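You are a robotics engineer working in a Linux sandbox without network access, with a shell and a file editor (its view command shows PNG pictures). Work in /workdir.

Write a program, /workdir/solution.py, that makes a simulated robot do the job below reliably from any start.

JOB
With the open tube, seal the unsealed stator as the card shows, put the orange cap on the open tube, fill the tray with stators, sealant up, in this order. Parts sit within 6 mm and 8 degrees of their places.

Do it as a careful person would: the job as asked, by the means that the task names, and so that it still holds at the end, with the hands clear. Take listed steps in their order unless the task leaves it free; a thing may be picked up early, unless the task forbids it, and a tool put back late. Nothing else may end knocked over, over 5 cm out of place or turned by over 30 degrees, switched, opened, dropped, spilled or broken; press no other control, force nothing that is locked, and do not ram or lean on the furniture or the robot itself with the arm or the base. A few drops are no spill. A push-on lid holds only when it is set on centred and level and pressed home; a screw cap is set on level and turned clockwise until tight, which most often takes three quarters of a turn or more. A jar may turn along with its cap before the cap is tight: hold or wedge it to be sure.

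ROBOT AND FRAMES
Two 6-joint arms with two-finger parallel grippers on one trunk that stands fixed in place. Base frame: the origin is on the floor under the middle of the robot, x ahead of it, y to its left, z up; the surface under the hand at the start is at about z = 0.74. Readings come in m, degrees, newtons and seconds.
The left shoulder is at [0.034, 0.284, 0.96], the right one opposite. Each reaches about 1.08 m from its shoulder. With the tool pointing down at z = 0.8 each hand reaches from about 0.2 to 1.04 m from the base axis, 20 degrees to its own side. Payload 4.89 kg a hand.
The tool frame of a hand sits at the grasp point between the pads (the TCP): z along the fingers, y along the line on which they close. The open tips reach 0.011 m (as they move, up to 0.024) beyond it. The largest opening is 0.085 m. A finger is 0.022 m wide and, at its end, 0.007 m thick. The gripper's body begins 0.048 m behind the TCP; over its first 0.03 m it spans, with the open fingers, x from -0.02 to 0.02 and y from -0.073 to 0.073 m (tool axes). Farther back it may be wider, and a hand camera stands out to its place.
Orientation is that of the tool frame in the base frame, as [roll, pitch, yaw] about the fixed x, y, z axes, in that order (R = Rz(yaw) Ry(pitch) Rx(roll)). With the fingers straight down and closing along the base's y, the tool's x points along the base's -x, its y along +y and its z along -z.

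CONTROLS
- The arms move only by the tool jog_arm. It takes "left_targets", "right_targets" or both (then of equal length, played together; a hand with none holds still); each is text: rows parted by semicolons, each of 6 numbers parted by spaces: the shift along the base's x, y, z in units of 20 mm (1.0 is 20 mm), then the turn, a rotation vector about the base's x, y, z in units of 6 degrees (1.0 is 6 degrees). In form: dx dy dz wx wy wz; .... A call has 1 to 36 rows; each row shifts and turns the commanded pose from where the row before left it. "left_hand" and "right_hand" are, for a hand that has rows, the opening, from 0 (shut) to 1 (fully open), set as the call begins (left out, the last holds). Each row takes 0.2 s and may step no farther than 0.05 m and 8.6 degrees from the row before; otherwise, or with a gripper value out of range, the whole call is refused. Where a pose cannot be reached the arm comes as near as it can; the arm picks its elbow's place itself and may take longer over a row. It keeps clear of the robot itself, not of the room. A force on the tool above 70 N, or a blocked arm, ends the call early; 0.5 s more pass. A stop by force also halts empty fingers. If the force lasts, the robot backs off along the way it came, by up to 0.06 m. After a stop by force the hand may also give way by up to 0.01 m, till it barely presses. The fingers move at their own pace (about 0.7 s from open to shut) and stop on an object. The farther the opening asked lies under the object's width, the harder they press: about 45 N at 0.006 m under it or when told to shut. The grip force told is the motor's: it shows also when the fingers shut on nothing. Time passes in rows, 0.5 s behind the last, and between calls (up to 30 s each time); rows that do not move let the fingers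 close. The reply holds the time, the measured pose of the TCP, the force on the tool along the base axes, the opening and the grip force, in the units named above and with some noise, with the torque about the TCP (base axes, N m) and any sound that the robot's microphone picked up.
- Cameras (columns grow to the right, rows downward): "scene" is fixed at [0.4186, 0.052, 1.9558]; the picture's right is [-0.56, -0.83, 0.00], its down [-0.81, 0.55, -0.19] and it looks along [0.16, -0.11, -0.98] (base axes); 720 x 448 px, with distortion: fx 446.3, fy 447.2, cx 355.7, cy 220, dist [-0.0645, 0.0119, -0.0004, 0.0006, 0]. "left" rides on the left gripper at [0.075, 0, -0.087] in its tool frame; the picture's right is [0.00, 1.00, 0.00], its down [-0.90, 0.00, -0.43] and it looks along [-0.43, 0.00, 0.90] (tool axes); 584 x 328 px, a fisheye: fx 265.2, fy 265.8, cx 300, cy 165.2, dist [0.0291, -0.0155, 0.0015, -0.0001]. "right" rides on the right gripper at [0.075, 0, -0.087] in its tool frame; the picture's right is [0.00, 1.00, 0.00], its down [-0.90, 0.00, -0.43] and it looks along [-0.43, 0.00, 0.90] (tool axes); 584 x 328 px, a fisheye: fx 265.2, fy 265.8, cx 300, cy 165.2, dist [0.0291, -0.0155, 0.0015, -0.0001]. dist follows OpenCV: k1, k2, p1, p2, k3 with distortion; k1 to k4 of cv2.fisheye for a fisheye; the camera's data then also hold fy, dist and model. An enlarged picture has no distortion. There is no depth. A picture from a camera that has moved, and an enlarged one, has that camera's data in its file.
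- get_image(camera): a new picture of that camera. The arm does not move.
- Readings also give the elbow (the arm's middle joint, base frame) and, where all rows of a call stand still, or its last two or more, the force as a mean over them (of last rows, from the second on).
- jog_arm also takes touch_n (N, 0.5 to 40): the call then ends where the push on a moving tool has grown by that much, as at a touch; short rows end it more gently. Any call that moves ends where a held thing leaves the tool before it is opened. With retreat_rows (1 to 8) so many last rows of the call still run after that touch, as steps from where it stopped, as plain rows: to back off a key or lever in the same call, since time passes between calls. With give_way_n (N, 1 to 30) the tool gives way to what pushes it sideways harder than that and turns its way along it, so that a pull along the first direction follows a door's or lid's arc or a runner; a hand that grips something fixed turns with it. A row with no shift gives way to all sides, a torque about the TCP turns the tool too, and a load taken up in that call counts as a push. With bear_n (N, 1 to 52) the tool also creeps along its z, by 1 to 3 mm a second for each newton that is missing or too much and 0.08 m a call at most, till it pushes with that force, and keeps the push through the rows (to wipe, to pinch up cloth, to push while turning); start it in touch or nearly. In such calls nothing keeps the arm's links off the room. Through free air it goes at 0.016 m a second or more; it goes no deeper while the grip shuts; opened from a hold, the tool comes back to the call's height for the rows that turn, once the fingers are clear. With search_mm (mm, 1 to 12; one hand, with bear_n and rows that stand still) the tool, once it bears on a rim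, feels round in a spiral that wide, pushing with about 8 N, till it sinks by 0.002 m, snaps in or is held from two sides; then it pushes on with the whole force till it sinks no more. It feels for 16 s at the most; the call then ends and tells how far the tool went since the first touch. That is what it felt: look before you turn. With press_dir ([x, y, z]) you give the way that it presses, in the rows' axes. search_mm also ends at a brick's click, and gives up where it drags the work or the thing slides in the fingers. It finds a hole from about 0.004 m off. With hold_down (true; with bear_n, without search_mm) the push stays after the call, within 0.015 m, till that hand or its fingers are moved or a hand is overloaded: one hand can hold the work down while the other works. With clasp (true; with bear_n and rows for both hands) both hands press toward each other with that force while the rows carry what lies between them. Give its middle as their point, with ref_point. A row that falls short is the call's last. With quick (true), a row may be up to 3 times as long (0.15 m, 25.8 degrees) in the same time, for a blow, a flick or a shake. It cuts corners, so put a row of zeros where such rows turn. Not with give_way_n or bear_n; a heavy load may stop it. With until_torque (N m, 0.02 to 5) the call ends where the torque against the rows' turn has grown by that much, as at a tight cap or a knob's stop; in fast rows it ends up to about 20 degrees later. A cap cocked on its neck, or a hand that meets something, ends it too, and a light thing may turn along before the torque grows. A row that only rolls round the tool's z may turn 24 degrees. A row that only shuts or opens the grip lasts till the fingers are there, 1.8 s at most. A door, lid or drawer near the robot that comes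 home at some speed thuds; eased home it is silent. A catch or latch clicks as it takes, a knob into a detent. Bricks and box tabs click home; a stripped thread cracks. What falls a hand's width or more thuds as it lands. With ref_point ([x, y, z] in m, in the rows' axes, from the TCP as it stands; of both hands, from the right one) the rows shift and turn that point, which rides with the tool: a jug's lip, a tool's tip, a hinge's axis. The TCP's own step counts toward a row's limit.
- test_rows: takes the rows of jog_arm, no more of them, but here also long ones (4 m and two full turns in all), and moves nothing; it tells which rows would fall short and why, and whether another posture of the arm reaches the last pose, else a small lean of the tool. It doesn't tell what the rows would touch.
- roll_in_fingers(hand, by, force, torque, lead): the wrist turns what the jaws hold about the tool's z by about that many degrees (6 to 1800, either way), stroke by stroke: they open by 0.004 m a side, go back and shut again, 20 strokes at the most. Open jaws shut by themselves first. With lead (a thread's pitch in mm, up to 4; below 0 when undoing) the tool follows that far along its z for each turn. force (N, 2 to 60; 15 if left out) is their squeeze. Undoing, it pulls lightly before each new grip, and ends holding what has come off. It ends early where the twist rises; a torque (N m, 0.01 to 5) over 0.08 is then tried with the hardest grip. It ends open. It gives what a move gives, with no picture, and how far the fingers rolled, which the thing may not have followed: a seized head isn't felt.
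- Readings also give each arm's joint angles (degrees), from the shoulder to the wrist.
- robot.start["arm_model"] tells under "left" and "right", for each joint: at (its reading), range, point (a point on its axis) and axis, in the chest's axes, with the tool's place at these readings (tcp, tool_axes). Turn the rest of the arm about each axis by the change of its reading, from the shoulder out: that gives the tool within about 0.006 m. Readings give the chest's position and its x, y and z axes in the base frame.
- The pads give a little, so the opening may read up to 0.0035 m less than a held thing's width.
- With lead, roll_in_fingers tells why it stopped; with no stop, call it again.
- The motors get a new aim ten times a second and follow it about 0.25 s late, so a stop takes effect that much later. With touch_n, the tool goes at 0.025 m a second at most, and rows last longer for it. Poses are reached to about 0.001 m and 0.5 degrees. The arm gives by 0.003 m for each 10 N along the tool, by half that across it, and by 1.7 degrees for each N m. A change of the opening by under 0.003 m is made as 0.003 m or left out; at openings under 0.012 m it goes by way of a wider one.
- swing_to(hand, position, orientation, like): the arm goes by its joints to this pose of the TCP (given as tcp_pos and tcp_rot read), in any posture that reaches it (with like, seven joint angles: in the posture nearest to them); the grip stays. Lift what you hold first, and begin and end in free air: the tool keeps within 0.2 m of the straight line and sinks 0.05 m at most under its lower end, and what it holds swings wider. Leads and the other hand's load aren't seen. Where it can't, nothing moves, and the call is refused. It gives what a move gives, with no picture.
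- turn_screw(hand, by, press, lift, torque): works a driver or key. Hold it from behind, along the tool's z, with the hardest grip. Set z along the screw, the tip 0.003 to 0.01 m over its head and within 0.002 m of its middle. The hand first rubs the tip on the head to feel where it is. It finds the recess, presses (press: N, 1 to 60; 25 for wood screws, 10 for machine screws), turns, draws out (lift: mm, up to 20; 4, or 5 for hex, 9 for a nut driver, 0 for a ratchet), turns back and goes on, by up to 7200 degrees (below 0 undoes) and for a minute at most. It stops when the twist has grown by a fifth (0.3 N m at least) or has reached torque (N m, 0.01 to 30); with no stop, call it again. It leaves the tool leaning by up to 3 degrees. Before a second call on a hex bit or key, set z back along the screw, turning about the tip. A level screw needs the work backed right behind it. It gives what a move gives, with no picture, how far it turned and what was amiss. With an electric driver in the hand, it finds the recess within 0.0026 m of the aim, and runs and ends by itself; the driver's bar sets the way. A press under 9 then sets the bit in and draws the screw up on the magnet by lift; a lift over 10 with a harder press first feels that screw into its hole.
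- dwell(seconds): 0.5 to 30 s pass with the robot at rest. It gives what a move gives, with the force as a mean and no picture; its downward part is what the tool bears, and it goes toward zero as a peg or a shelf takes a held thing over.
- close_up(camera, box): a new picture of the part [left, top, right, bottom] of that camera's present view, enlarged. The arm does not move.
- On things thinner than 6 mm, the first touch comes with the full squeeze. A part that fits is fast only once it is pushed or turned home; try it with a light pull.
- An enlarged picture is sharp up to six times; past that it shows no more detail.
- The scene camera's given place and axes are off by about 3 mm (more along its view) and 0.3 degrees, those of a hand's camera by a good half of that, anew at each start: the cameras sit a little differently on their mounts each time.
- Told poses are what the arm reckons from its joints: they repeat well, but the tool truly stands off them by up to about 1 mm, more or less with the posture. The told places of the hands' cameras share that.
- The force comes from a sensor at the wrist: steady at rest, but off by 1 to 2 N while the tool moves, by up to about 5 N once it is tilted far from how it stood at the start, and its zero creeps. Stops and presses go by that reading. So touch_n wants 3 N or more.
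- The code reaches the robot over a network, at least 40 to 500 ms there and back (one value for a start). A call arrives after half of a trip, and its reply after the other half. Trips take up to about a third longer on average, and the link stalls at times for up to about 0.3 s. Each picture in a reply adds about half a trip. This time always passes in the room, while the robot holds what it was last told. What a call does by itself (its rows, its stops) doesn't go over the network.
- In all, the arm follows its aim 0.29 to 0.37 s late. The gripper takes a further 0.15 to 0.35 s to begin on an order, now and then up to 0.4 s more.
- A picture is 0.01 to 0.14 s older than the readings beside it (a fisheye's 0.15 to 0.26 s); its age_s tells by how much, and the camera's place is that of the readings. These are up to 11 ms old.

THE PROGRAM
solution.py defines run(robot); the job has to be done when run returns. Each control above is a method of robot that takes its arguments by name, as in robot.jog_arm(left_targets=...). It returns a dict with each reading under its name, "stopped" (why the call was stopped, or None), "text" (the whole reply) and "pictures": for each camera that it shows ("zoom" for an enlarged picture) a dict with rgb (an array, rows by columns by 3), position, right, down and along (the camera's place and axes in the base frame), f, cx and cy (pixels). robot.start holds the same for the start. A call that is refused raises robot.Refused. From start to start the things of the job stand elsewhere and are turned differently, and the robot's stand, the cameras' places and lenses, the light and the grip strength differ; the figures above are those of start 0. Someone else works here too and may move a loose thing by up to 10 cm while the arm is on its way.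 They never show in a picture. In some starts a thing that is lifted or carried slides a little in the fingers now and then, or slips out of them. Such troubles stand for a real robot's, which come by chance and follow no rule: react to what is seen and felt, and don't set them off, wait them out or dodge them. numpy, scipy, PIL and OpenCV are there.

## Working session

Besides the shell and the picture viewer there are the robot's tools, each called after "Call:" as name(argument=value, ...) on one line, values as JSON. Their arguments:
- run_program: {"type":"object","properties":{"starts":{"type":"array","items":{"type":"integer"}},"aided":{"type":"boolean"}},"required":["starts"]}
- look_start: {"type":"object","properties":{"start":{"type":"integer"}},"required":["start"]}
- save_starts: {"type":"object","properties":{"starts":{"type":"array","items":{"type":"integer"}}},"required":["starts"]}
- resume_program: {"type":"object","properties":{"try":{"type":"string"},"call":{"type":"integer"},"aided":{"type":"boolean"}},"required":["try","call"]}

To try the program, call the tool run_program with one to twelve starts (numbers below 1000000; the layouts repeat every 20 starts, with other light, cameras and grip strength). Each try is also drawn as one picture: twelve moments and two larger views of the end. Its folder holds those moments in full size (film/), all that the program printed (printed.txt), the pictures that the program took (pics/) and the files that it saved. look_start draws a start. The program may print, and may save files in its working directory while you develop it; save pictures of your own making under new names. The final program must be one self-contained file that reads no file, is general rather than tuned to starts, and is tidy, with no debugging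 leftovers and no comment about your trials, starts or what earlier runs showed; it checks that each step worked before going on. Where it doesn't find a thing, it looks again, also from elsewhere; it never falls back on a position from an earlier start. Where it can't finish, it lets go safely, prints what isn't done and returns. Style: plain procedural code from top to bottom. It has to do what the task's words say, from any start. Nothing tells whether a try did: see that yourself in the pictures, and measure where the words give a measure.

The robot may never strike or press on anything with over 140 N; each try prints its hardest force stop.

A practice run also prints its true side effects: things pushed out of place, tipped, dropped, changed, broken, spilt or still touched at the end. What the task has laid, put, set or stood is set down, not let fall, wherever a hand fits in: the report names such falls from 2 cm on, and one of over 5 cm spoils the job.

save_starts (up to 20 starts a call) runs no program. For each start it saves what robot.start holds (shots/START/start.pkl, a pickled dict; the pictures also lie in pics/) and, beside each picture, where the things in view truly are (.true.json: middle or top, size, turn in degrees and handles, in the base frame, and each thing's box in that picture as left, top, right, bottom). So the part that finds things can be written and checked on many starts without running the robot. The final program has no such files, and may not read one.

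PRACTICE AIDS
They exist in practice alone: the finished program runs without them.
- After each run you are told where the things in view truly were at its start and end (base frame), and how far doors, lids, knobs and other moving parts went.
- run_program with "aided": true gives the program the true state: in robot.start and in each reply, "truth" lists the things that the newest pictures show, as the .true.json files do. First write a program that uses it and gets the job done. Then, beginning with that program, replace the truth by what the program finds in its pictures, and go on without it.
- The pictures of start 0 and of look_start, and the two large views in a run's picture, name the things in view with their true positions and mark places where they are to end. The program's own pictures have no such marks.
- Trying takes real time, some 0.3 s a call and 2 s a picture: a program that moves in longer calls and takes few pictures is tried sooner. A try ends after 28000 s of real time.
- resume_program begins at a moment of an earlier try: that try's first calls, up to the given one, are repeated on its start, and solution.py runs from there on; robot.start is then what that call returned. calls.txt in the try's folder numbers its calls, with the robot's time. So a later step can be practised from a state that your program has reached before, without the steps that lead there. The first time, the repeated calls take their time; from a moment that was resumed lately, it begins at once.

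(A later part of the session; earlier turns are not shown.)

```bash
cd /workdir && cat dev/parts/p2b.py dev/parts/p2c.py dev/parts/p3a.py
```

```text
# What the things look like; gap is the fineness of detail in millimetres

def blot_model(gap):
    """A stator from afar: a dark disc with a yellow tape."""
    around, tape = np.arange(0, 360, 10), np.linspace(-14, 14, 5)
    return [("light", polar(45 + gap, around, 13), polar(33, around, 20), 0.5, min(1.5, gap / 2)),
            ("yellow", polar(33, tape, 25 - tape ** 2 / 50), polar(33, tape + 180, 25), 0.5, 1)]


def on_poles(along, across, height):
    """Points on each of the seven poles without tape."""
    along, across = np.broadcast_arrays(along, across)
    angles = np.degrees(np.arctan2(across, along)) + np.arange(45, 360, 45)[:, None]
    return polar(np.hypot(along, across), angles, height)


def stator_model(gap):
    """A stator from near: also the hub's bright ring, the poles' shoes, and their pale squares with a dot in each."""
    twice, (x, y) = np.arange(0, 720, 15), np.array([[1, 0, -1, 0], [0, 1, 0, -1]])
    beside = 14.9 + np.where(twice < 360, -1, 1) * (0.8 + 1.4 * gap)
    pairs = [("light", polar(14.9 + gap / 4, twice, 21), polar(beside, twice, 21), 0.5, 1),
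             ("light", on_poles(37, [-14, 14], 20), on_poles(37, [-8, 8], 20), 0.5, 1),
             ("light", on_poles(40.7 + gap, [-5, 0, 5], 25), on_poles(38, [-5, 0, 5], 25), 0.5, 1),
             ("light", on_poles(31.3 + 1.8 * x, 1.8 * y, 23.6), on_poles(31.3, np.zeros(4), 23.6), 0.3, 1.5),
             ("light", on_poles(31.3 + 2 * x, 2 * y, 23.6), on_poles(31.3 + 3.5 * x, 3.5 * y, 23.6), 0.3, 1.5)]
    return blot_model(gap) + pairs[:5 if gap < 1.5 else 3]


def tray_model(gap):
    """The clear tray is yellower than the bench, most so along its rim."""
    runs = np.linspace(-0.95, 0.95, 25)
    rim = np.array([point for side in (-1, 1) for run in runs for point in ([side, run, 1], [run, side, 1])])
    outward = np.trunc(rim) * [1, 1, 0] * (1 + gap) / 1000
    return [("yellow", rim * TRAY - outward, rim * TRAY + outward, 0.05, 1)]


def flanks(radii, heights, offset):
    return polar(np.maximum(np.tile(radii, 2) + offset, 0), np.repeat([90, -90], len(radii)), np.tile(heights, 2))


def nozzle_model(gap):
    """The tube's dark cone, from the drop at its tip to the white neck."""
    run, front = np.linspace(4, 34, 16), np.linspace(-45, 45, 5)
    radii = 1.08 + 0.1125 * run
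    return [("light", flanks(radii, run, 0.2 + gap), flanks(radii, run, -0.2 - gap), 0.5, 2),
            ("light", polar(5.2 + gap, front, 38.2 + gap), polar(5, front, 37.9 - gap), 0.5, 1)]


def stripes(runs):
    return np.array([[3, across, run] for run in runs for across in (-11, -7, 7, 11)]) / 1000


def body_edges(runs, offset):
    return flanks(np.interp(runs, [55, 138], [13, 19.3]), runs, offset)


def tube_model(gap):
    """Also the black band between the pale label and the pale tail, and the outline of all three."""
    band, pale, wide = np.r_[116:133:5], np.r_[58:105:9, 142:168:8], gap + 0.5
    return nozzle_model(gap) + [
        ("light", stripes([111 - wide, 136.5 + wide]), stripes([111 + wide, 136.5 - wide]), 0.3, 2),
        ("light", stripes([58, 62, 106, 143, 153, 163]), stripes(np.r_[116:132:3]), 0.3, 2),
        ("light", body_edges(band, wide), body_edges(band, -wide), 0.3, 1.5),
        ("light", body_edges(pale, -wide), body_edges(pale, wide), 0.1, 3)]


def cap_model(gap):
    """The orange cap, from its mouth up."""
    run, front = np.r_[np.linspace(1.5, 7, 6), np.linspace(12, 38, 8)], np.linspace(-60, 60, 7)
    radii = np.where(run < 9, 7, np.interp(run, [9, 40], [5.75, 3.5]))
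    return [("yellow", flanks(radii, run, -0.2 - gap), flanks(radii, run, 0.2 + gap), 0.5, 2),
            ("yellow", polar(7, front, 0.2 + gap), polar(7, front, -0.2 - gap), 0.5, 1)]


ROUND = (nozzle_model, tube_model, cap_model)


# Finding things in pictures

def fit_stator(view, guess, reach, rise=0.0, lean=0.0):
    """The pose of the stator near a guess, and its likeness."""
    seeds = scatter(np.r_[guess[:3], 0, 0, 0], [reach, reach, rise, 180, lean, lean], 20000 if lean else 4000)
    spread = np.array([0.003, 0.003, min(rise, 0.005), 15, min(lean, 8), min(lean, 8)])
    pose, _ = fit([view], stator_model, seeds, spread, 0.003, 0.0003, 600)
    return fit([view], stator_model, pose, spread / 4, 0.0005, 0.0003)


def flat_fit(view, pose):
    """The pose of a stator that lies flat very near a known pose, and its likeness."""
    seeds = scatter(np.r_[at_height(pose, TABLE), pose[3], 0, 0], [0.004, 0.004, 0, 6, 0, 0], 1500)
    return fit([view], stator_model, seeds, [0.001, 0.001, 0, 2, 0, 0], 0.0008, 0.0003)


def free_fit(view, pose):
    """A stator's pose refined in all six of its freedoms, and its likeness."""
    return fit([view], stator_model, pose, [0.001, 0.001, 0.003, 2, 3, 3], 0.001, 0.0003)


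def sight_stator(view, guess, reach):
    """The pose and likeness of a stator near a guess: flat on the bench, unless it clearly is raised or leans."""
    flat = fit_stator(view, at_height(guess, TABLE), reach)
    best = free_fit(view, flat[0])
    for height, steepest in ((0.034, 20), (0.018, 40), (0.025, 60)):
        if best[1] < 0.47:
            raised = fit_stator(view, at_height(guess, TABLE + height), 0.035, 0.012, steepest)
            best = raised if raised[1] > best[1] else best
    return flat if flat[1] > best[1] - 0.05 else best


def hub(pose):
    return placed(pose, 0.021 * UP[None])[0]


def lean(pose):
    return np.hypot(pose[4], pose[5])


def bare_joints(view, pose):
    """How many of a stator's joints still shine."""
    around = plan(np.zeros(3), 0.001, 5).reshape(-1, 3)
    radii, angles, _ = np.transpose(JOINTS)
    joints = sample(view, "light", placed(pose, polar(radii, angles, 22.5))[:, None] + around)
    plastic = sample(view, "light", placed(pose, polar(23, [85, 95, 245, 255], 21))[:, None] + around)
    return np.sum(np.median(joints, 1) > np.median(plastic) + 0.7)


def change(before, after, joint):
    """The share of a joint's near surroundings that looks different in the second picture."""
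    rings = joint + polar(np.r_[0.5:3.6:0.5, 10:17][:, None], np.arange(0, 360, 10), 0)
    near, far = np.split(sample(after, "light", rings, 0.0003) - sample(before, "light", rings, 0.0003), 2)
    return np.mean(np.abs(near - np.nanmedian(far)) > 0.12)


def fit_tray(view, guess):
    seeds = scatter(np.r_[guess[:2], TABLE, 0, 0, 0], [0.16, 0.16, 0, 30, 0, 0], 10000)
    return fit([view], tray_model, seeds, [0.01, 0.01, 0, 3, 0, 0], 0.015, 0.0015)


def yellow_spots(view, level):
    found = patches(view, at_height(view["position"], TABLE + 0.02), 0.45, level)
    return [points.mean(0) for points, area in found if 30e-6 < area < 1200e-6]


def spot_stators(view):
    """Places in a wide view where a tape may belong to a stator, each with its likeness."""
    found = []
    for tape in yellow_spots(view, 0.7):
        seeds = [np.r_[at_height(tape - 0.033 * heading(yaw), TABLE), yaw, 0, 0] for yaw in range(0, 360, 10)]
        pose, score = fit([view], blot_model, seeds, [0.004, 0.004, 0, 8, 0, 0], 0.005, 0.004, 60)
        found.append((pose[:3], score))
    return found


def lying(tip, yaw, lift=0.0):
    """The pose of a tube on the bench with its tail toward yaw."""
    return np.r_[at_height(tip, TABLE + 0.0193 + lift), heading(yaw) - 0.105 * UP]


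def spot_tubes(view, guess):
    """The pose and likeness of what is most like a lying tube in each square around a guess, the best first."""
    found = []
    for centre in plan(guess[:3] + WAIST * guess[3:], 0.16, 5).reshape(-1, 3):
        seeds = [lying(middle[:3] - 0.1 * heading(middle[3]), middle[3], middle[2])
                 for middle in scatter(np.r_[centre[:2], 0.01, 0], [0.045, 0.045, 0.01, 180], 20000)]
        found.append(fit([view], tube_model, seeds, [0.003, 0.003, 0.003, 0.02, 0.02, 0], 0.005, 0.002))
    return sorted(found, key=lambda sighting: -sighting[1])


def fit_tube(views, guess):
    """The pose and likeness of the tube near a guess, even if it rests on something."""
    seeds = scatter(guess, [0.02, 0.02, 0.02, 0.12, 0.12, 0.25], 20000)
    pose, _ = fit(views, tube_model, seeds, [0.003, 0.003, 0.005, 0.03, 0.03, 0.06], 0.004, 0.001, 600)
    return fit(views, tube_model, pose, [0.001, 0.001, 0.003, 0.01, 0.01, 0.04], 0.001, 0.0005)


def spot_caps(view, guess, reach):
    """The points of each orange patch that has a cap's size, the nearest to the guess first."""
    found = [points for points, area in patches(view, at_height(guess, TABLE + 0.01), reach, 0.4)
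             if 50e-6 < area < 900e-6
             and 0.25 < np.percentile(sample(view, "orange", points[:, None]), 85) - np.median(view["orange"]) < 0.6]
    return sorted(found, key=lambda points: apart(points.mean(0), guess))


def spot_wall(view):
    """The y at which the bench ends at the wall on the right, and how clearly the colour changes there."""
    below = view["position"] + 0.25 * view["axes"][:, 2]
    grid = plan(at_height(below - [0, 0.35, 0], TABLE), 0.3, 301)[75:-75]
    steps = 0.0
    for channel in ("yellow", "orange"):
        values = sample(view, channel, grid, 0.002)
        steps = steps + np.abs(np.median(np.nan_to_num(values[:, 6:] - values[:, :-6]), 0))
    return grid[0, 3 + np.argmax(steps), 1], steps.max()


def sight_bead(view, pose):
    """The middle and the volume (cubic millimetres) of the round bead at a nozzle's tip, as far off as that tip."""
    axes = frame(np.r_[pose[:3], pose[:3] - view["position"]], pose[:3] + pose[3:])
    arc = polar(1, np.linspace(65, 295, 24), 0) @ axes.T
    best, reach = np.array([0, 0, 2.15]), np.array([3, 1.5, 1.35])
    for _ in range(3):
        beads = scatter(best, reach, 20000)
        middles = pose[:3] + beads[:, :2] @ axes[:, :2].T / 1000
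        outer, inner = (sample(view, "light", middles[:, None] + (beads[:, 2, None, None] + gap) * arc, 0.00005)
                        for gap in (0.25, -0.25))
        index = np.argmax(np.mean(np.minimum(np.nan_to_num(outer - inner), 0.9), 1))
        best, reach = beads[index], reach / 4
    return middles[index], 4.19 * best[2] ** 3


def neck_run(view, pose):
    """How many millimetres from a nozzle's tip the picture shows its dark cone to meet the white neck."""
    runs = np.arange(28, 46, 0.1)
    profile = sample(view, "light", placed(pose, polar(5, 0, runs), view["position"]), 0.0003)
    return runs[np.argmax(np.nan_to_num(np.diff(profile)))]


# Getting to know the place

def get_bearings(robot):
    """Note how the cameras sit on the hands, and find the wall, the tray and the row of things before it."""
    world.robot, world.readings = robot, robot.start
    world.lens, world.mount_error, world.seated = {}, {}, set()
    for hand in BASES:
        view, (tcp, axes) = develop(robot.start["pictures"][hand]), tool(hand)
        world.lens[hand] = dict(view, position=(view["position"] - tcp) @ axes, axes=axes.T @ view["axes"])
        world.mount_error[hand] = np.zeros(3)
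    world.wall, clearness = spot_wall(develop(robot.start["pictures"]["right"]))
    for tilt in (-10, -25):
        if clearness < 0.05:
            move("right", tool("right")[0] + 0.04 * UP, 0, tilt)
            world.wall, clearness = spot_wall(photo("right"))
    if clearness < 0.05:
        raise RuntimeError("the end of the bench was not found")
    world.tray = np.r_[(tool("left")[0] + tool("right")[0]) / 2 + [0.1, 0, 0], 0, 0, 0]
    park("left")
    see_tray("right")


def see_tray(hand):
    """Find where the tray stands now; give the wide view."""
    side = 1 if hand == "left" else -1
    for shift in ((-0.08, 0.1), (-0.08, 0.1), (0, 0), (-0.16, 0.04), (0.06, 0.16), (-0.1, -0.1)):
        guess = world.tray
        view = look_down(hand, guess[:2] + np.multiply(shift, [1, side]), -12)
        pose, score = fit_tray(view, guess)
        if score > 0.27:
            world.tray = pose
            if apart(pose, guess) < 0.06:
                return view
    raise RuntimeError("the tray was not found")


def on_tray(place, margin):
    return np.all(np.abs((place - world.tray[:3]) @ frame(world.tray))[:2] < TRAY[:2] + margin)


def strain(hand, place, yaw, tilt):
    """How ill a stance suits a place: by the arm's reach and twist, the wall, and the card behind the tray."""
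    wrist = place - WRIST * attitude(yaw, tilt)[:, 2]
    twist = abs(yaw - bearing(wrist[:2] - BASES[hand]))
    excess = [apart(wrist, BASES[hand]) - 0.88, -3 * wall_margin(hand, place, yaw, tilt),
              wrist[0] - world.tray[0] - 0.16, (twist - 135) / 500, (tilt - 20) / 200]
    return 1000 * np.maximum(excess, 0).sum() + abs(tilt) + tilt / 10 + twist / 30


def pocket_stance(hand, pocket, tilt):
    """Strain, yaw and lowest TCP height for a pocket; fingers go deeper where they lie toward other pockets."""
    options = []
    for turn in (-90, 0, 90):
        roomy = abs(POCKETS[pocket, 0 if turn else 1]) < 0.1
        yaw, height = world.tray[3] + turn, TABLE + (0.0365 if roomy else 0.0435) + 0.00017 * abs(tilt)
        options.append((strain(hand, placed(world.tray, POCKETS)[pocket], yaw, tilt) + 5 * (not roomy), yaw, height))
    return min(options)


def plan_grasp(hand, pose, others=(), pocket=None):
    """Yaw and tilt for taking a stator, and the tilt at which the hand will then hold it level."""
    normal = frame(pose)[:, 2] if lean(pose) > 8 else UP
    yaws = (bearing(normal), bearing(-normal)) if lean(pose) > 8 else range(-135, 136, 15)
    skews = {skew: abs(skew) if pocket is None else pocket_stance(hand, pocket, skew)[0] for skew in range(-33, 25, 3)}
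    options = []
    for yaw in yaws:
        square = np.degrees(np.arctan2(-normal @ heading(yaw), normal[2]))
        bother = abs(yaw - stance(hand)[0]) / 20
        for finger in hub(pose) + np.outer([-0.047, 0.047], heading(yaw + 90)):
            bother += sum(2000 * max(0, 0.058 - apart(finger, other)) for other in others)
            bother += 10 * sum(on_tray(finger, margin) for margin in (0.005, 0.012, 0.02))
        options += [(strain(hand, hub(pose), yaw, square + skew) + cost + bother, yaw, square + skew, skew)
                    for skew, cost in skews.items()]
    return min(options)[1:]


def inspect(hand, place, others=(), pocket=None):
    """Hover over a stator and look closely; give its pose and the picture, or None for a pose."""
    pose = np.r_[at_height(place, TABLE), 0, 0, 0]
    for _ in range(3):
        yaw, tilt, _ = plan_grasp(hand, pose, others, pocket)
        move(hand, hub(pose) - 0.11 * attitude(yaw, tilt)[:, 2], yaw, tilt, OPEN)
        view, guess = photo(hand, hub(pose), 0.075), pose
        pose, score = sight_stator(view, guess, 0.03)
        if score > 0.42 and apart(hub(pose), hub(guess)) < 0.02 and apart(pose[4:], guess[4:]) < 10:
            return pose, view
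        if score < 0.23:
            break
    return None, view


def find_stator(guess, wanted):
    """With the right hand, the pose of the stator nearest to a guess whose close picture is as wanted."""
    tried = []
    for view in outlooks("right", guess):
        places = [place for place, score in spot_stators(view) if score > 0.45 and apart(place, guess) < 0.25]
        for place in sorted(places, key=lambda place: apart(place, guess)):
            if all(apart(place, other) > 0.02 for other in tried):
                pose, close = inspect("right", place)
                if pose is not None and wanted(close, pose):
                    return pose
                if pose is not None:
                    tried.append(pose)
    raise RuntimeError("the unsealed stator was not found")


def calibrate(hand, pose):
    """Correct a camera's place on its hand by three looks at a stator on the bench; tell whether they agree."""
    equations, targets = [], []
    for yaw in (-90, 0, 90):
        move(hand, hub(pose) + 0.11 * UP, yaw, 0)
        view = photo(hand, hub(pose), 0.05)
        found, score = free_fit(view, fit_stator(view, at_height(pose, TABLE), 0.01)[0])
        if score < 0.5:
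            return False
        equations.append(np.hstack([tool(hand)[1], -np.eye(3)[:, :2]]))
        targets.append((TABLE + 0.021) * UP - hub(found))
    equations, targets = np.vstack(equations), np.concatenate(targets)
    solution = np.linalg.lstsq(equations, targets, rcond=None)[0]
    if np.abs(equations @ solution - targets).max() > 0.002:
        return False
    world.mount_error[hand] += solution[:3]
    pose[:2] = solution[3:]
    return True


def find_unsealed():
    """Find the stator with bare joints, and calibrate both cameras on it."""
    pose, waiting = world.tray - [0.28, 0, 0, 0, 0, 0], ["right", "left"]
    for _ in range(4):
        pose = find_stator(pose, lambda view, found: bare_joints(view, found) >= 3)
        if "right" in waiting and calibrate("right", pose):
            waiting.remove("right")
        park("right")
        if "right" not in waiting and calibrate("left", pose):
            return pose
        park("left")
    raise RuntimeError("the cameras could not be calibrated")
```

```bash
cd /workdir && cat dev/parts/p3b.py
```

```text
# The tube

def tail_yaw(pose):
    return bearing(pose[3:])


def waist(pose):
    return pose[:3] + WAIST * pose[3:]


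def nozzle():
    """The pose of the tube in the left hand: its tip, and the way to its tail."""
    tcp, axes = tool("left")
    return np.r_[tcp + axes @ world.held[:3], axes @ world.held[3:]]


def note_nozzle(pose):
    tcp, axes = tool("left")
    world.held = np.r_[(pose[:3] - tcp) @ axes, unit(pose[3:]) @ axes]


def point_nozzle(tip, yaw, elevation, **how):
    """Take the held tube's tip to a place, with its tail toward yaw and its nozzle raised by the elevation."""
    tilt = np.degrees(np.arctan2(-world.held[3], -world.held[5])) - 90 - elevation
    return move("left", tip - attitude(yaw, tilt) @ world.held[:3], yaw, tilt, **how) and holds("left")


def watch(place):
    """Aim the right camera at a place from the side."""
    move("right", place + 0.233 * (UP - heading(130)) - attitude(130, 20) @ MOUNT, 130, 20)


def glance(guess):
    """The nozzle's pose at a guess's height and the volume of its bead, by the left camera; or two Nones."""
    view = photo("left", guess[:3] + 0.018 * guess[3:], 0.032)
    seeds = scatter(guess, [0.008, 0.008, 0, 0.1, 0.1, 0], 3000)
    pose, score = fit([view], nozzle_model, seeds, [0.001, 0.001, 0, 0.01, 0.01, 0], 0.001, 0.0002)
    return (pose, sight_bead(view, pose)[1]) if score > 0.33 else (None, None)


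def see_nozzle(shift=0.0):
    """Measure the held nozzle with both cameras, the right one's place mended by a shift; give the pictures or None."""
    guess = nozzle()
    views = [photo(hand, guess[:3] + 0.018 * guess[3:], 0.035) for hand in BASES]
    views[1]["position"] += shift
    seeds = scatter(guess, [0.008, 0.008, 0.008, 0.15, 0.15, 0.15], 10000)
    pose, score = fit(views, nozzle_model, seeds, [0.001, 0.001, 0.001, 0.02, 0.02, 0.02], 0.002, 0.0002, 600)
    if score < 0.33:
        return None
    note_nozzle(pose)
    return views


def see_bead(shift):
    """Place the held tube's tip right behind its bead; give the bead's volume and the run from the tip to the neck."""
    views = see_nozzle(shift)
    if views is None:
        return 0, None
    (near, volume), (far, _) = (sight_bead(view, nozzle()) for view in views)
    left, right = (view["position"] for view in views)
    depths = np.linalg.lstsq(np.column_stack([near - left, right - far]), right - left, rcond=None)[0]
    middle = left + depths[0] * (near - left)
    if np.linalg.norm(middle - nozzle()[:3]) > 0.004:
        return 0, None
    note_nozzle(np.r_[middle + np.cbrt(volume / 4.19) / 1000 * nozzle()[3:], nozzle()[3:]])
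    return volume, neck_run(views[0], nozzle())


def square_grasp(pose, run, side):
    """TCP, yaw and tilt that hold a tube so far from its tip; side is -1 for a hand turned the other way round."""
    yaw, tilt = bearing(side * pose[3:]), side * np.degrees(np.arcsin(pose[5]))
    return pose[:3] + run * pose[3:] - 0.0165 * attitude(yaw, tilt)[:, 2], yaw, tilt


def easy_side(pose):
    return 1 if abs(tail_yaw(pose)) < 110 else -1


def find_tube():
    """The pose of the tube, from two places close above it."""
    park("right")
    for view in outlooks("left", waist(world.tube)):
        tried = []
        for pose, score in spot_tubes(view, world.tube):
            if score > 0.42 and len(tried) < 3 and all(apart(pose, other) > 0.02 for other in tried):
                tried.append(pose)
                yaw, views = bearing(easy_side(pose) * pose[3:]), []
                for shift in np.outer([-0.04, 0.04], heading(yaw + 90)):
                    move("left", at_height(waist(pose) + shift, TABLE + 0.18), yaw, 0, 0.042)
                    views.append(photo("left", waist(pose), 0.11))
                pose, score = fit_tube(views, pose)
                if score > 0.43:
                    return pose
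    raise RuntimeError("the tube was not found")


def fetch_tube(pose):
    """Take the tube from wherever it has fallen, by its neck or else its body, and lay it where it was at first."""
    world.tube = pose
    for run, opening in ((NECK, 0.019), (WAIST, 0.037)):
        (tcp, *taken), (home, *laid) = (square_grasp(tube, run, easy_side(pose)) for tube in (pose, world.tube_home))
        height = max(TABLE + 0.075, tcp[2] + 0.04)
        if move("left", at_height(tcp, height), *taken, opening):
            lower("left", tcp)
        if np.linalg.norm(tool("left")[0] - tcp) < 0.004:
            held = grip("left", 0.009) if run == NECK else lift_tube()
            if held and rise("left", height) and move("left", at_height(home, height), *laid):
                lower("left", home, 3)
                world.tube = world.tube_home
            grip("left", opening)
            break
        rise("left", height)
    rise("left", TABLE + 0.12)


def locate_tube(hemmed):
    """The pose of the tube lying free at its place; it is fetched there first if it is not."""
    for _ in range(8):
        pose = find_tube()
        if world.tube_home is None:
            world.tube_home = lying(pose, tail_yaw(pose))
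            world.tube_home[0] -= max(0, waist(pose)[0] - (world.tray[0] - TRAY[0] - 0.05))
        astray = apart(waist(pose), waist(world.tube_home)) > 0.02 or pose[3:] @ world.tube_home[3:] < 0.98
        if not (hemmed or astray or waist(pose)[2] > TABLE + 0.016):
            return pose
        fetch_tube(pose)
        hemmed = False
    raise RuntimeError("the tube could not be fetched")


def straddle_tube(tilt):
    """Bring the open left fingers around the lying tube's body at this tilt; give the volume of its bead."""
    bumps = 0
    for _ in range(12):
        close = bumps < 2 and np.linalg.norm(tool("left")[0] - waist(world.tube)) < 0.03
        pose, volume = glance(world.tube) if close else (None, None)
        if pose is None:
            grip("left", 0.042)
            pose, bumps = locate_tube(bumps == 2), 0
        yaw = tail_yaw(pose)
        world.tube = lying(pose, yaw)
        depth, lift = 0.0145 + max(0, tilt) / 1e4, max(0, -tilt) / 1.2e4
        tcp = waist(world.tube) - depth * attitude(yaw, tilt)[:, 2] + lift * UP
        if volume is None:
            move("left", tcp + 0.04 * UP, yaw, tilt)
        elif np.linalg.norm(tool("left")[0] - tcp) < 0.0025 and np.allclose(stance("left"), (yaw, tilt), atol=3):
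            note_nozzle(world.tube)
            return volume
        move("left", tcp, yaw, tilt, step=0.005, touch_n=4)
        bumps += tool("left")[0][2] > tcp[2] + 0.0025
    raise RuntimeError("the tube could not be reached")


def close_on_tube(wanted):
    """Close on the tube with about the wanted force; give the force felt, and learn how far the tube gives.

    The jaws would dent it on their way to an opening just under its width, so they are always asked for less.
    """
    opening = world.girth - max(0.001 + wanted * world.give, 0.0021)
    grip("left", opening)
    force = reading("left", "gripper_force")
    if 2.5 < force < 25:
        world.girth = (world.girth + reading("left", "width")) / 2
        world.give = 0.3 * world.give + 0.7 * (world.girth - opening - 0.001) / force
    else:
        world.girth = max(world.girth - 0.001, 0.027)
    return force


def lift_tube():
    """Lift the straddled tube in a grip too light to make it flow; tell whether it is held."""
    for attempt in range(10):
        if 5 < close_on_tube(7.5) < 10 + 0.1 * attempt:
            return rise("left", tool("left")[0][2] + 0.03) and holds("left")
        grip("left", 0.036)
    return False


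def lay_tube():
    """Lay the tube, if it is still held, where it was at first, and open the fingers."""
    tip, yaw = world.tube_home[:3], tail_yaw(world.tube_home)
    if holds("left") and point_nozzle(tip + 0.03 * UP, yaw, 6):
        point_nozzle(tip, yaw, 6, step=0.004, touch_n=3)
    world.tube = lying(nozzle(), tail_yaw(nozzle()))
    grip("left", 0.042)


# Sealing

def draw_bead(wanted):
    """Squeeze the lying tube in small pulses until a bead of the wanted volume hangs at its tip."""
    volume = straddle_tube(-40)
    for _ in range(20):
        if volume > wanted:
            return
        force = close_on_tube(world.firmness + min(wanted + 6 - volume, 24) / FLOW)
        grip("left", 0.036)
        before, volume = volume, straddle_tube(-40)
        firmness = force - (volume - before) / FLOW
        if force < 25 and (volume - before > 4 or firmness > world.firmness):
            world.firmness = np.clip((world.firmness + firmness) / 2, 7, 15)
    raise RuntimeError("no sealant comes out")


def touch_joint(aim):
    """Bring the nozzle right over its aim, lower it straight down, let the bead run off, and draw back."""
    for _ in range(5):
        miss = aim + 0.007 * UP - nozzle()[:3]
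        if np.linalg.norm(miss * [1, 1, 0.3]) > 0.0004:
            jog("left", [row(miss * [0.7, 0.7, 1])])
    for height in (0.002, 0.0007, 0.0):
        jog("left", [row(min(aim[2] + height - nozzle()[2], 0) * UP / 3)] * 3)
    pause(2)
    point_nozzle(aim + 0.016 * UP, *DABBING)


def dab(stator, witnessed, aim):
    """Set the held tube's bead on a joint; give the volume that went there, or None if the stator has moved."""
    station = at_height(stator[:3] + 0.055 * heading(90), TABLE + 0.042)
    volume, neck = see_bead((stator - witnessed)[:3]) if point_nozzle(station, *DABBING) else (0, None)
    if volume < BEAD / 3 or not point_nozzle(aim + 0.016 * UP, *DABBING):
        return 0
    found, score = flat_fit(photo("right", hub(stator), 0.045), witnessed)
    moved = score < 0.3 or apart(found, witnessed) > 0.001 or abs(wrap(found[3] - witnessed[3])) > 3
    before = photo("left", aim + 0.025 * UP, 0.045)
    if moved or abs(neck_run(before, nozzle()) - neck) > 0.9:
        point_nozzle(station, *DABBING)
        return None if moved else 0
    touch_joint(aim)
    after = photo("left", aim + 0.025 * UP, 0.045)
    steady = holds("left") and abs(neck_run(after, nozzle()) - neck) < 2
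    shows = change(before, after, aim - 0.0015 * UP) > 0.45
    left_over = glance(nozzle())[1] if point_nozzle(station, *DABBING) else None
    if left_over is None:
        return volume if shows else 0
    return max(volume - left_over, 0) if shows or steady else 0


def seal_joints(stator, bare):
    """Put a bead on each joint in the list and strike it off; stop early if the stator has moved."""
    watched = hub(stator)
    watch(watched)
    move("left", hub(stator) + 0.039 * heading(DABBING[0]) + 0.098 * UP, DABBING[0], 22)
    sightings = [flat_fit(photo(hand, hub(stator), 0.045), stator) for hand in BASES]
    (stator, _), (witnessed, _) = sightings
    misses, owed = 0, BEAD
    while bare and misses < 4 and min(score for _, score in sightings) > 0.3:
        draw_bead(max(owed, BEAD / 2))
        watch(watched)
        aim = placed(stator, polar(*bare[0]))[0] - LANDING - 0.0003 * misses * UP
        given = dab(stator, witnessed, aim) if lift_tube() else 0
        lay_tube()
        if given is None:
            return
        misses, owed = misses + 1, owed - given
        if owed < BEAD / 3:
            misses, owed = 0, BEAD
            bare.pop(0)


def seal_stator():
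    world.stator = find_unsealed()
    world.tube, world.tube_home = lying(world.stator[:3] + [0, 0.1, 0], 90), None
    world.girth, world.give, world.firmness = 0.0293, 0.00017, 10.3
    bare = list(JOINTS)
    for _ in range(8):
        seal_joints(world.stator, bare)
        park("left")
        if not bare:
            return
        world.stator = find_stator(world.stator, lambda view, found: True)
    raise RuntimeError(f"{len(bare)} joints are still bare")
```

```bash
cd /workdir && cat dev/parts/p3c.py dev/parts/p3d.py; cat dev/trace.py; ls runs | tail -20
```

```text
# Capping

def find_cap():
    """The middle of the cap on the bench, and the way from there to its mouth."""
    for view in outlooks("right", world.cap):
        for points in spot_caps(view, world.cap, 0.4)[:2]:
            place = points.mean(0)
            for _ in range(3):
                move("right", at_height(place, TABLE + 0.22) - attitude(0, -15) @ MOUNT, 0, -15, 0.04)
                found = spot_caps(photo("right", place, 0.06), place, 0.05)
                if not found:
                    break
                before, place = place, found[0].mean(0)
                if apart(before, place) < 0.015:
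                    spans, ways = np.linalg.eigh(np.cov(found[0].T))
                    runs = (found[0] - place) @ ways[:, 2]
                    if spans[2] < 4 * spans[1]:
                        return place, -UP
                    return place, -np.sign(np.mean(runs ** 3)) * ways[:, 2]
    raise RuntimeError("the cap was not found")


def take_cap():
    """Take the cap with the right hand; give the yaw and tilt that hold its mouth down, and the mouth's place."""
    for _ in range(5):
        world.cap, mouthward = find_cap()
        if mouthward[2] < -0.5:
            yaw, tilt, upright = 90, 0, 0
            tcp, mouth = at_height(world.cap, TABLE + 0.035), at_height(world.cap, TABLE)
        else:
            yaw, tilt, upright = bearing(-mouthward), -35, 55
            mouth = at_height(world.cap + 0.0175 * mouthward, TABLE + 0.007)
            tcp = at_height(mouth - 0.026 * mouthward, TABLE + 0.012) - 0.017 * attitude(yaw, tilt)[:, 2]
        if move("right", tcp + 0.035 * UP, yaw, tilt) and lower("right", tcp):
            grip("right", 0.006)
            tcp, axes = tool("right")
            if holds("right") and reading("right", "width") < 0.016 and rise("right", tcp[2] + 0.045):
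                return 90, upright, (mouth - tcp) @ axes
        grip("right", 0.04)
    raise RuntimeError("the cap could not be taken")


def fit_cap(views, mouth):
    seeds = scatter(np.r_[mouth, UP], [0.006, 0.006, 0.008, 0.2, 0.2, 0], 8000)
    return fit(views, cap_model, seeds, [0.001, 0.001, 0.001, 0.02, 0.02, 0], 0.002, 0.0003)


def cap_depth():
    """How far down the upright nozzle the cap's mouth lies, or None if the cap is not on it."""
    pose = nozzle()
    view = photo("left", pose[:3] + 0.025 * pose[3:], 0.04)
    depths = np.arange(0.01, 0.05, 0.0001)
    scores = likeness([view], cap_model, np.array([np.r_[pose[:3] + depth * pose[3:], -pose[3:]] for depth in depths]),
                      0.0005)
    return depths[np.argmax(scores)] if scores.max() > 0.25 else None


def stand_tube():
    """Hold the tube upright, its tail all but on the bench so that the grip stays light; tell whether it is so."""
    straddle_tube(10)
    top = at_height(world.tube_home[:3] + 0.085 * world.tube_home[3:], TABLE + 0.175)
    if not (lift_tube() and rise("left", TABLE + 0.09) and point_nozzle(top + 0.015 * UP, 60, 90)):
        return False
    watch(top - 0.01 * UP)
    if see_nozzle() is None:
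        return False
    point_nozzle(top, 60, 90, step=0.003, touch_n=3)
    return holds("left") and see_nozzle() is not None


def carry_cap(route, offset, yaw, tilt):
    """Take the held cap's mouth, at this offset from the TCP, through these places; tell whether it got there."""
    return all(move("right", place - offset, yaw, tilt) and holds("right") for place in route)


def slip_cap_on():
    """Measure the held cap beside the upright nozzle and slide it on; if it won't go, put it back."""
    yaw, tilt, mouth = take_cap()
    offset, tip = attitude(yaw, tilt) @ mouth, nozzle()[:3]
    approach = [at_height(tip - [0, 0.1, 0], TABLE + 0.05), tip - [0, 0.1, 0.025], tip - [0, 0.03, 0.025]]
    crossing = [approach[-1], tip + [0, -0.03, 0.012], tip + 0.012 * UP]
    beside = carry_cap(approach, offset, yaw, tilt)
    for _ in range(3):
        if not (beside and holds("left")):
            break
        tcp = tool("right")[0]
        pose, score = fit_cap([photo(hand, tcp + offset + 0.015 * UP, 0.03) for hand in BASES], tcp + offset)
        if score < 0.25:
            break
        offset = pose[:3] - tcp
        if carry_cap(crossing[1:], offset, yaw, tilt):
            lower("right", tip + 0.034 * nozzle()[3:] - offset, 3)
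            if (tool("right")[0] + offset)[2] < tip[2] - 0.02:
                grip("right", 0.035)
                rise("right", tip[2] + 0.05)
                return
        beside = carry_cap(crossing[::-1], offset, yaw, tilt)
    if holds("right") and carry_cap([*approach[1::-1], at_height(world.cap, TABLE + 0.03)], offset, yaw, tilt):
        lower("right", at_height(world.cap, TABLE - 0.003) - offset)
    grip("right", 0.035)


def press_cap():
    """Press on the cap with shut fingertips while the bench backs the tube; tell whether it clicked."""
    contact = nozzle()[:3] + 0.028 * UP
    move("right", contact + 0.022 * UP, 90, 0)
    grip("right", 0)
    lower("right", contact - 0.006 * UP)
    for _ in range(14):
        clicked = "snap" in world.readings["text"]
        if clicked or reading("right", "wrist_force")[2] > 48:
            break
        jog("right", [row(-0.001 * UP)] * 2)
    rise("right", contact[2] + 0.04)
    return clicked


def put_tube_back():
    park("right")
    if holds("left"):
        rise("left", tool("left")[0][2] + 0.02)
        lay_tube()


def cap_tube():
    world.cap, standing = world.stator[:3] - [0, 0.13, 0], False
    for _ in range(10):
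        if not (standing and holds("left")):
            put_tube_back()
            standing = stand_tube()
        elif cap_depth() is None:
            slip_cap_on()
        elif press_cap():
            put_tube_back()
            park("left")
            return
    raise RuntimeError("the cap did not click home")


# Filling the tray

def pocket_of(pose):
    """The pocket in which a stator is seated, or None."""
    gaps = apart(placed(world.tray, POCKETS), pose)
    return int(np.argmin(gaps)) if gaps.min() < 0.01 and pose[2] < TABLE + 0.005 and lean(pose) < 5 else None


def check_pocket(hand, pocket):
    """Look at a pocket from where the hand is, and note whether a stator is seated in it."""
    target = placed(world.tray, POCKETS)[pocket]
    pose, score = sight_stator(photo(hand, target + 0.02 * UP, 0.06), target, 0.01)
    world.seated.discard(pocket)
    if score > 0.35 and pocket_of(pose) == pocket:
        world.seated.add(pocket)


def next_pocket(hand, places):
    """The free pocket that this hand reaches best as against the other; last of all one that a stator may cover."""
    other = "left" if hand == "right" else "right"
    pockets = placed(world.tray, POCKETS)
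    costs = apart(pockets, BASES[hand]) ** 8 - apart(pockets, BASES[other]) ** 8
    costs += 10 * (apart(pockets, places[0]) < 0.03) + 100 * sum(apart(pockets, place) < 0.07 for place in places[1:])
    return min(set(range(len(POCKETS))) - world.seated, key=lambda pocket: costs[pocket])


def next_stator(hand, duds):
    """A stator for this hand that is not yet seated, strays on the tray first; and the places of those around it."""
    side = 1 if hand == "left" else -1
    for shift in (None, (-0.15, 0.35), (0.1, 0.35), (-0.2, 0)):
        view = see_tray(hand) if shift is None else look_down(hand, world.tray[:2] + np.multiply(shift, [1, side]))
        filled = placed(world.tray, POCKETS)[list(world.seated)]
        found = [(place, score) for place, score in spot_stators(view) if np.all(apart(filled, place) > 0.025)]
        sure = [place for place, score in found if score > 0.48]
        strays = [place for place, _ in found if on_tray(place, -0.01)]
        loose = [place for place in sure if side * (place[1] - world.tray[1] - 0.1) > 0]
        loose.sort(key=lambda place: apart(place, world.tray))
        for place in strays + loose:
            if apart(place, BASES[hand]) < 1 and all(apart(place, dud) > 0.02 for dud in duds):
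                return place, [other for other in sure + strays if apart(other, place) > 0.025]
    return None, []


def take_stator(hand, pose, yaw, tilt):
    """Grip a stator by its rim and lift it clear of the tray; tell whether it is held."""
    along = attitude(yaw, tilt)[:, 2]
    tcp = hub(pose) - 0.009 * along
    if move(hand, tcp - 0.028 * along, yaw, tilt):
        lower(hand, tcp, 5)
        if np.linalg.norm(tool(hand)[0] - tcp) < 0.008:
            grip(hand, 0.072)
            if holds(hand) and reading(hand, "width") > 0.076:
                return rise(hand, max(TABLE + 0.077, tcp[2] + 0.025 + lean(pose) / 1500)) and holds(hand)
    return False


def seat_stator(hand, pose, pocket, tilt):
    """Carry the held stator, whose pose is given in the tool frame, to a pocket and set it down there."""
    centre, across = pose
    target = placed(world.tray, POCKETS)[pocket]
    for _ in range(4):
        _, yaw, lowest = pocket_stance(hand, pocket, tilt)
        height = max(tool(hand)[0][2], TABLE + 0.077)
        if not move(hand, at_height(target - attitude(yaw, tilt) @ centre, height), yaw, tilt):
            return
        tcp, axes = tool(hand)
        guess = np.r_[tcp + axes @ centre - 0.021 * UP, bearing(axes @ across), 0, 0]
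        view = photo(hand, hub(guess), 0.06)
        found, score = fit([view], stator_model, scatter(guess, [0.008, 0.008, 0.005, 15, 15, 15], 5000),
                           [0.001, 0.001, 0.002, 3, 3, 3], 0.002, 0.0003, 600)
        found = found if score > 0.42 else guess
        centre = (hub(found) - tcp) @ axes
        if lean(found) < 8:
            seated = tcp + target - found[:3]
            move(hand, seated + 0.04 * UP)
            lower(hand, at_height(seated, max(lowest, seated[2] + 0.002)))
            if holds(hand) and tool(hand)[0][2] < seated[2] + 0.017:
                grip(hand, 0.083)
                rise(hand, TABLE + 0.13)
                check_pocket(hand, pocket)
            return
        tilt += np.degrees(np.arcsin(frame(found)[:, 2] @ heading(yaw)))


def set_down(hand, spot):
    """Put whatever the hand still holds on the bench at a spot, and open the fingers."""
    if holds(hand) and rise(hand, TABLE + 0.077) and move(hand, at_height(spot, tool(hand)[0][2])):
        lower(hand, at_height(spot, TABLE + 0.025), 3)
    grip(hand, OPEN)


def fill_with(hand):
    """Seat every stator that this hand can find."""
    duds, vacant = [], world.cap
    for _ in range(20):
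        place, others = next_stator(hand, duds) if len(world.seated) < len(POCKETS) else (None, [])
        if place is None:
            break
        pocket = next_pocket(hand, [place, *others])
        pose, _ = inspect(hand, place, others, pocket)
        if pose is None:
            duds.append(place)
        elif pocket_of(pose) is not None:
            duds.append(place)
            world.seated.add(pocket_of(pose))
        else:
            yaw, tilt, level = plan_grasp(hand, pose, others, pocket)
            if take_stator(hand, pose, yaw, tilt):
                vacant = vacant if on_tray(pose[:3], 0.05) else pose
                seat_stator(hand, (0.009 * UP, frame(pose)[:, 0] @ attitude(yaw, tilt)), pocket, level)
            if pocket not in world.seated:
                world.seated -= set(np.flatnonzero(apart(placed(world.tray, POCKETS), tool(hand)[0]) < 0.1))
                set_down(hand, vacant)
    park(hand)


def fill_tray():
    for _ in range(3):
        for hand in BASES:
            fill_with(hand)
        for hand, side in zip(BASES, (1, -1)):
            see_tray(hand)
            for pocket in np.flatnonzero(side * POCKETS[:, 1] > 0):
                check_pocket(hand, pocket)
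            park(hand)
        if len(world.seated) == len(POCKETS):
            return
    raise RuntimeError(f"only {len(world.seated)} stators are seated")


# The job

def let_go():
    """Set down whatever a hand still holds, and take both hands away."""
    for hand in ("right", "left"):
        if holds(hand):
            lower(hand, at_height(tool(hand)[0], TABLE + 0.025), 3)
            grip(hand, OPEN)
        park(hand)


def run(robot):
    steps = [("sealing the stator", seal_stator), ("capping the tube", cap_tube), ("filling the tray", fill_tray)]
    try:
        get_bearings(robot)
        while steps:
            steps[0][1]()
            steps.pop(0)
    except (RuntimeError, robot.Refused) as trouble:
        print(f"Not done: {', '.join(name for name, _ in steps)} ({trouble}).")
        let_go()


# ---- dev trace
import time as _time, functools as _ft, traceback as _tb
np.set_printoptions(precision=4, suppress=True, linewidth=200, legacy='1.25')
_L = []; _N = [0, 0]
def _fmt(x):
    if isinstance(x, dict): return 'view'
    if isinstance(x, (tuple, list)): return '(' + ','.join(_fmt(v) for v in x[:6]) + ')'
    if isinstance(x, (float, np.floating)): return '%.4g' % x
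    if callable(x): return x.__name__
    if isinstance(x, np.ndarray) and x.size > 8: return 'arr'
    return str(x)
def _log(s): _L.append('%6.1f #%d %s%s' % (world.readings['clock'] if hasattr(world, 'readings') else 0, _N[1], ' ' * _N[0], s))
def _wrapf(name, enter=False):
    f = globals()[name]
    @_ft.wraps(f)
    def g(*a, **k):
        if enter: _log('> %s %s' % (name, _fmt(a))); _N[0] += 1
        try: r = f(*a, **k)
        finally:
            if enter: _N[0] -= 1
        if name == 'fit':
            if a[1] is not blot_model and not (a[1] is stator_model and a[4] == 0.003): _log('fit %s %s' % (a[1].__name__, _fmt(r)))
        elif name == 'move':
            h = a[0]; e = (tool(h)[0] - a[1]) * 1000
            _log('move %s %s %s err %s F%s w%.4f g%.1f%s' % (h[0], a[1].round(4), np.round(stance(h)), e.round(1), reading(h, 'wrist_force'), reading(h, 'width'), reading(h, 'gripper_force'), '' if r else ' FAIL'))
        elif name == 'grip':
            h = a[0]; _log('grip %s %.4f w%.4f g%.1f' % (h[0], a[1], reading(h, 'width'), reading(h, 'gripper_force')))
        elif name == 'jog':
            e = [l[:110] for l in world.readings['text'].split('\n') if not l.startswith(('left', 'right', 'chest', 'clock', 'hardest', 'stops so'))]
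            if e: _log('NOTE %s' % e)
        else: _log('< %s %s' % (name, _fmt(r)))
        return r
    globals()[name] = g
for _n in 'fit move grip jog plan_grasp bare_joints sight_bead neck_run spot_wall cap_depth pocket_of close_on_tube change'.split(): _wrapf(_n)
for _n in 'see_tray inspect find_stator calibrate find_tube locate_tube fetch_tube lift_tube lay_tube see_nozzle see_bead draw_bead dab touch_joint seal_joints find_cap take_cap stand_tube slip_cap_on press_cap next_stator take_stator seat_stator fill_with seal_stator cap_tube fill_tray'.split(): _wrapf(_n, True)
class _Count:
    def __init__(s, r): s.r = r
    def __getattr__(s, n):
        f = getattr(s.r, n)
        if n in ('start', 'Refused'): return f
        def g(*a, **k):
            _N[1] += 1; return f(*a, **k)
        return g
_run = run
def run(robot):
    try: _run(_Count(robot))
    except BaseException: _L.append(_tb.format_exc()); raise
    finally:
        _log('mount %s' % getattr(world, 'mount_error', None)); open('log.txt', 'w').write('\n'.join(_L) + '\n')
076_start128
076_start132
076_start137
076_start140
076_start143
077_start137
078_start132
079_start132
080_start137
080_start143
080_start144
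080_start145
080_start146
080_start147
080_start148
080_start149
080_start150
080_start151
080_start152
080_start153
```

```bash
cd /workdir && ls runs/080_start144 runs/080_start144/film && awk 'length>120{print FILENAME": "FNR": "length}' dev/parts/*.py; python3 -m pyflakes --version 2>&1 | head -1; cat /tmp/ed2.py; cat dev/mont.py
```

```text
runs/080_start144:
calls.txt
film
film.png
log.txt
pics
printed.txt
solution.py

runs/080_start144/film:
00_0s.png
01_46s.png
02_97s.png
03_158s.png
04_221s.png
05_341s.png
06_473s.png
07_703s.png
08_827s.png
09_1019s.png
10_1193s.png
11_1421s.png
python3.13: No module named pyflakes
P='/workdir/dev/parts/'
def S(f,a,b):
    s=open(P+f).read(); assert s.count(a)==1,(f,a,s.count(a)); open(P+f,'w').write(s.replace(a,b))
def B(f,a,z,b):
    s=open(P+f).read(); i=s.index(a); j=s.index(z,i) if z else len(s); open(P+f,'w').write(s[:i]+b+s[j:])
import sys,cv2,numpy as np,glob
def mont(files,out,cols=3,w=500,h=None,label=True):
    h=h or w
    ims=[]
    for f in files:
        im=cv2.imread(f) if isinstance(f,str) else f
        s=min(w/im.shape[1],h/im.shape[0]);im=cv2.resize(im,None,fx=s,fy=s,interpolation=cv2.INTER_AREA if s<1 else cv2.INTER_CUBIC)
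        c=np.zeros((h,w,3),np.uint8);c[:im.shape[0],:im.shape[1]]=im[:h,:w]
        if label and isinstance(f,str):cv2.putText(c,f.split('/')[-1][:-4],(3,14),0,0.45,(0,255,255),1)
        ims.append(c)
    while len(ims)%cols:ims.append(np.zeros((h,w,3),np.uint8))
    cv2.imwrite(out,np.vstack([np.hstack(ims[i:i+cols]) for i in range(0,len(ims),cols)]))
if __name__=='__main__':
    cols=int(sys.argv[1]);wh=[int(v) for v in sys.argv[2].split('x')]
    mont(sys.argv[3:],'/tmp/m.png',cols,*wh)
```

View /workdir/runs/080_start144/film.png

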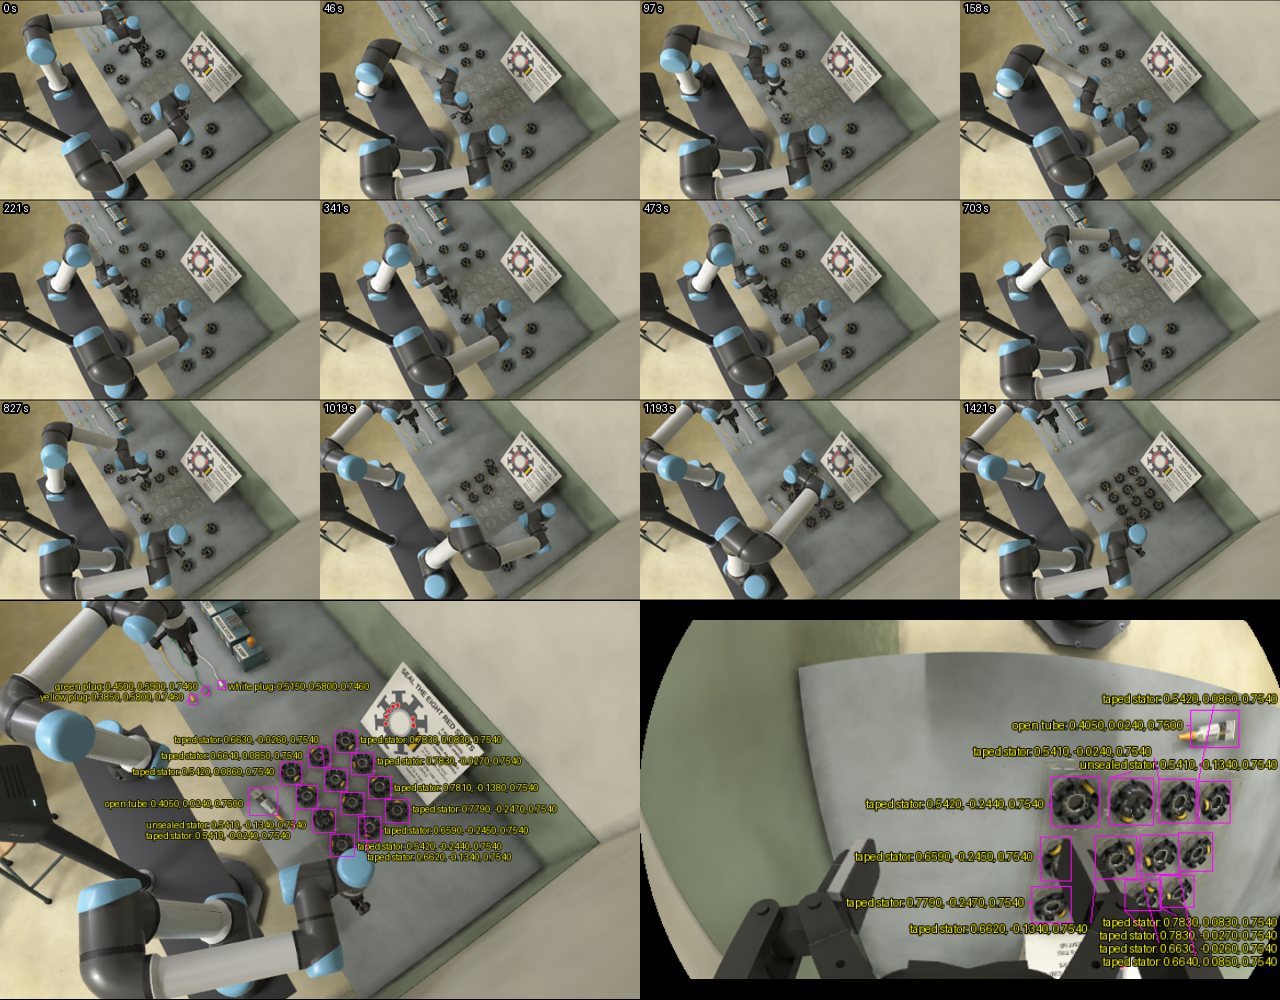

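```bash
cd /workdir && ls dev dev/* | head -150; ls pics | head; cat runs/080_start144/printed.txt | head -40
```

```text
dev/aim.py
dev/an.py
dev/beads.py
dev/build.sh
dev/crop.py
dev/dabl.py
dev/dabs.py
dev/depth.py
dev/desc.py
dev/ds.py
dev/e1.py
dev/e10.py
dev/e11.py
dev/e12.py
dev/e2.py
dev/e3.py
dev/e4.py
dev/e5.py
dev/e6.py
dev/e7.py
dev/e7h.py
dev/e8.py
dev/e9.py
dev/g0.py
dev/g1.py
dev/g2.py
dev/grips.py
dev/hover.py
dev/kin.py
dev/lib0.py
dev/lifts.py
dev/mklook.py
dev/mont.py
dev/off.py
dev/pic.py
dev/rect.py
dev/resume.py
dev/seq.py
dev/sm.py
dev/summ.py
dev/trace.py
dev/tri.py
dev/tri2.py
dev/vols.py
dev/vt.py
dev/x_124.py
dev/x_descend.py
dev/x_look.py
dev/x_neck.py
dev/x_noise.py
dev/x_seal.py
dev/x_sweep.py
dev/x_tubedrop.py

dev:
aim.py
an.py
beads.py
build.sh
crop.py
dabl.py
dabs.py
depth.py
desc.py
ds.py
e1.py
e10.py
e11.py
e12.py
e2.py
e3.py
e4.py
e5.py
e6.py
e7.py
e7h.py
e8.py
e9.py
g0.py
g1.py
g2.py
grips.py
hover.py
kin.py
lib0.py
lifts.py
mklook.py
mont.py
off.py
parts
parts_030
parts_041
parts_046
parts_050
parts_070
parts_073
parts_080
pic.py
rect.py
resume.py
seq.py
sm.py
summ.py
trace.py
tri.py
tri2.py
vols.py
vt.py
x_124.py
x_descend.py
x_look.py
x_neck.py
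x_noise.py
x_seal.py
x_sweep.py
x_tubedrop.py

dev/parts:
p1.py
p2a.py
p2b.py
p2c.py
p3a.py
p3b.py
p3c.py
p3d.py

dev/parts_030:
p1.py
p2a.py
p2b.py
p2c.py
p3a.py
p3b.py
p3c.py
p3d.py

dev/parts_041:
p1.py
p2a.py
p2b.py
p2c.py
p3a.py
p3b.py
p3c.py
p3d.py

dev/parts_046:
p1.py
p2a.py
```

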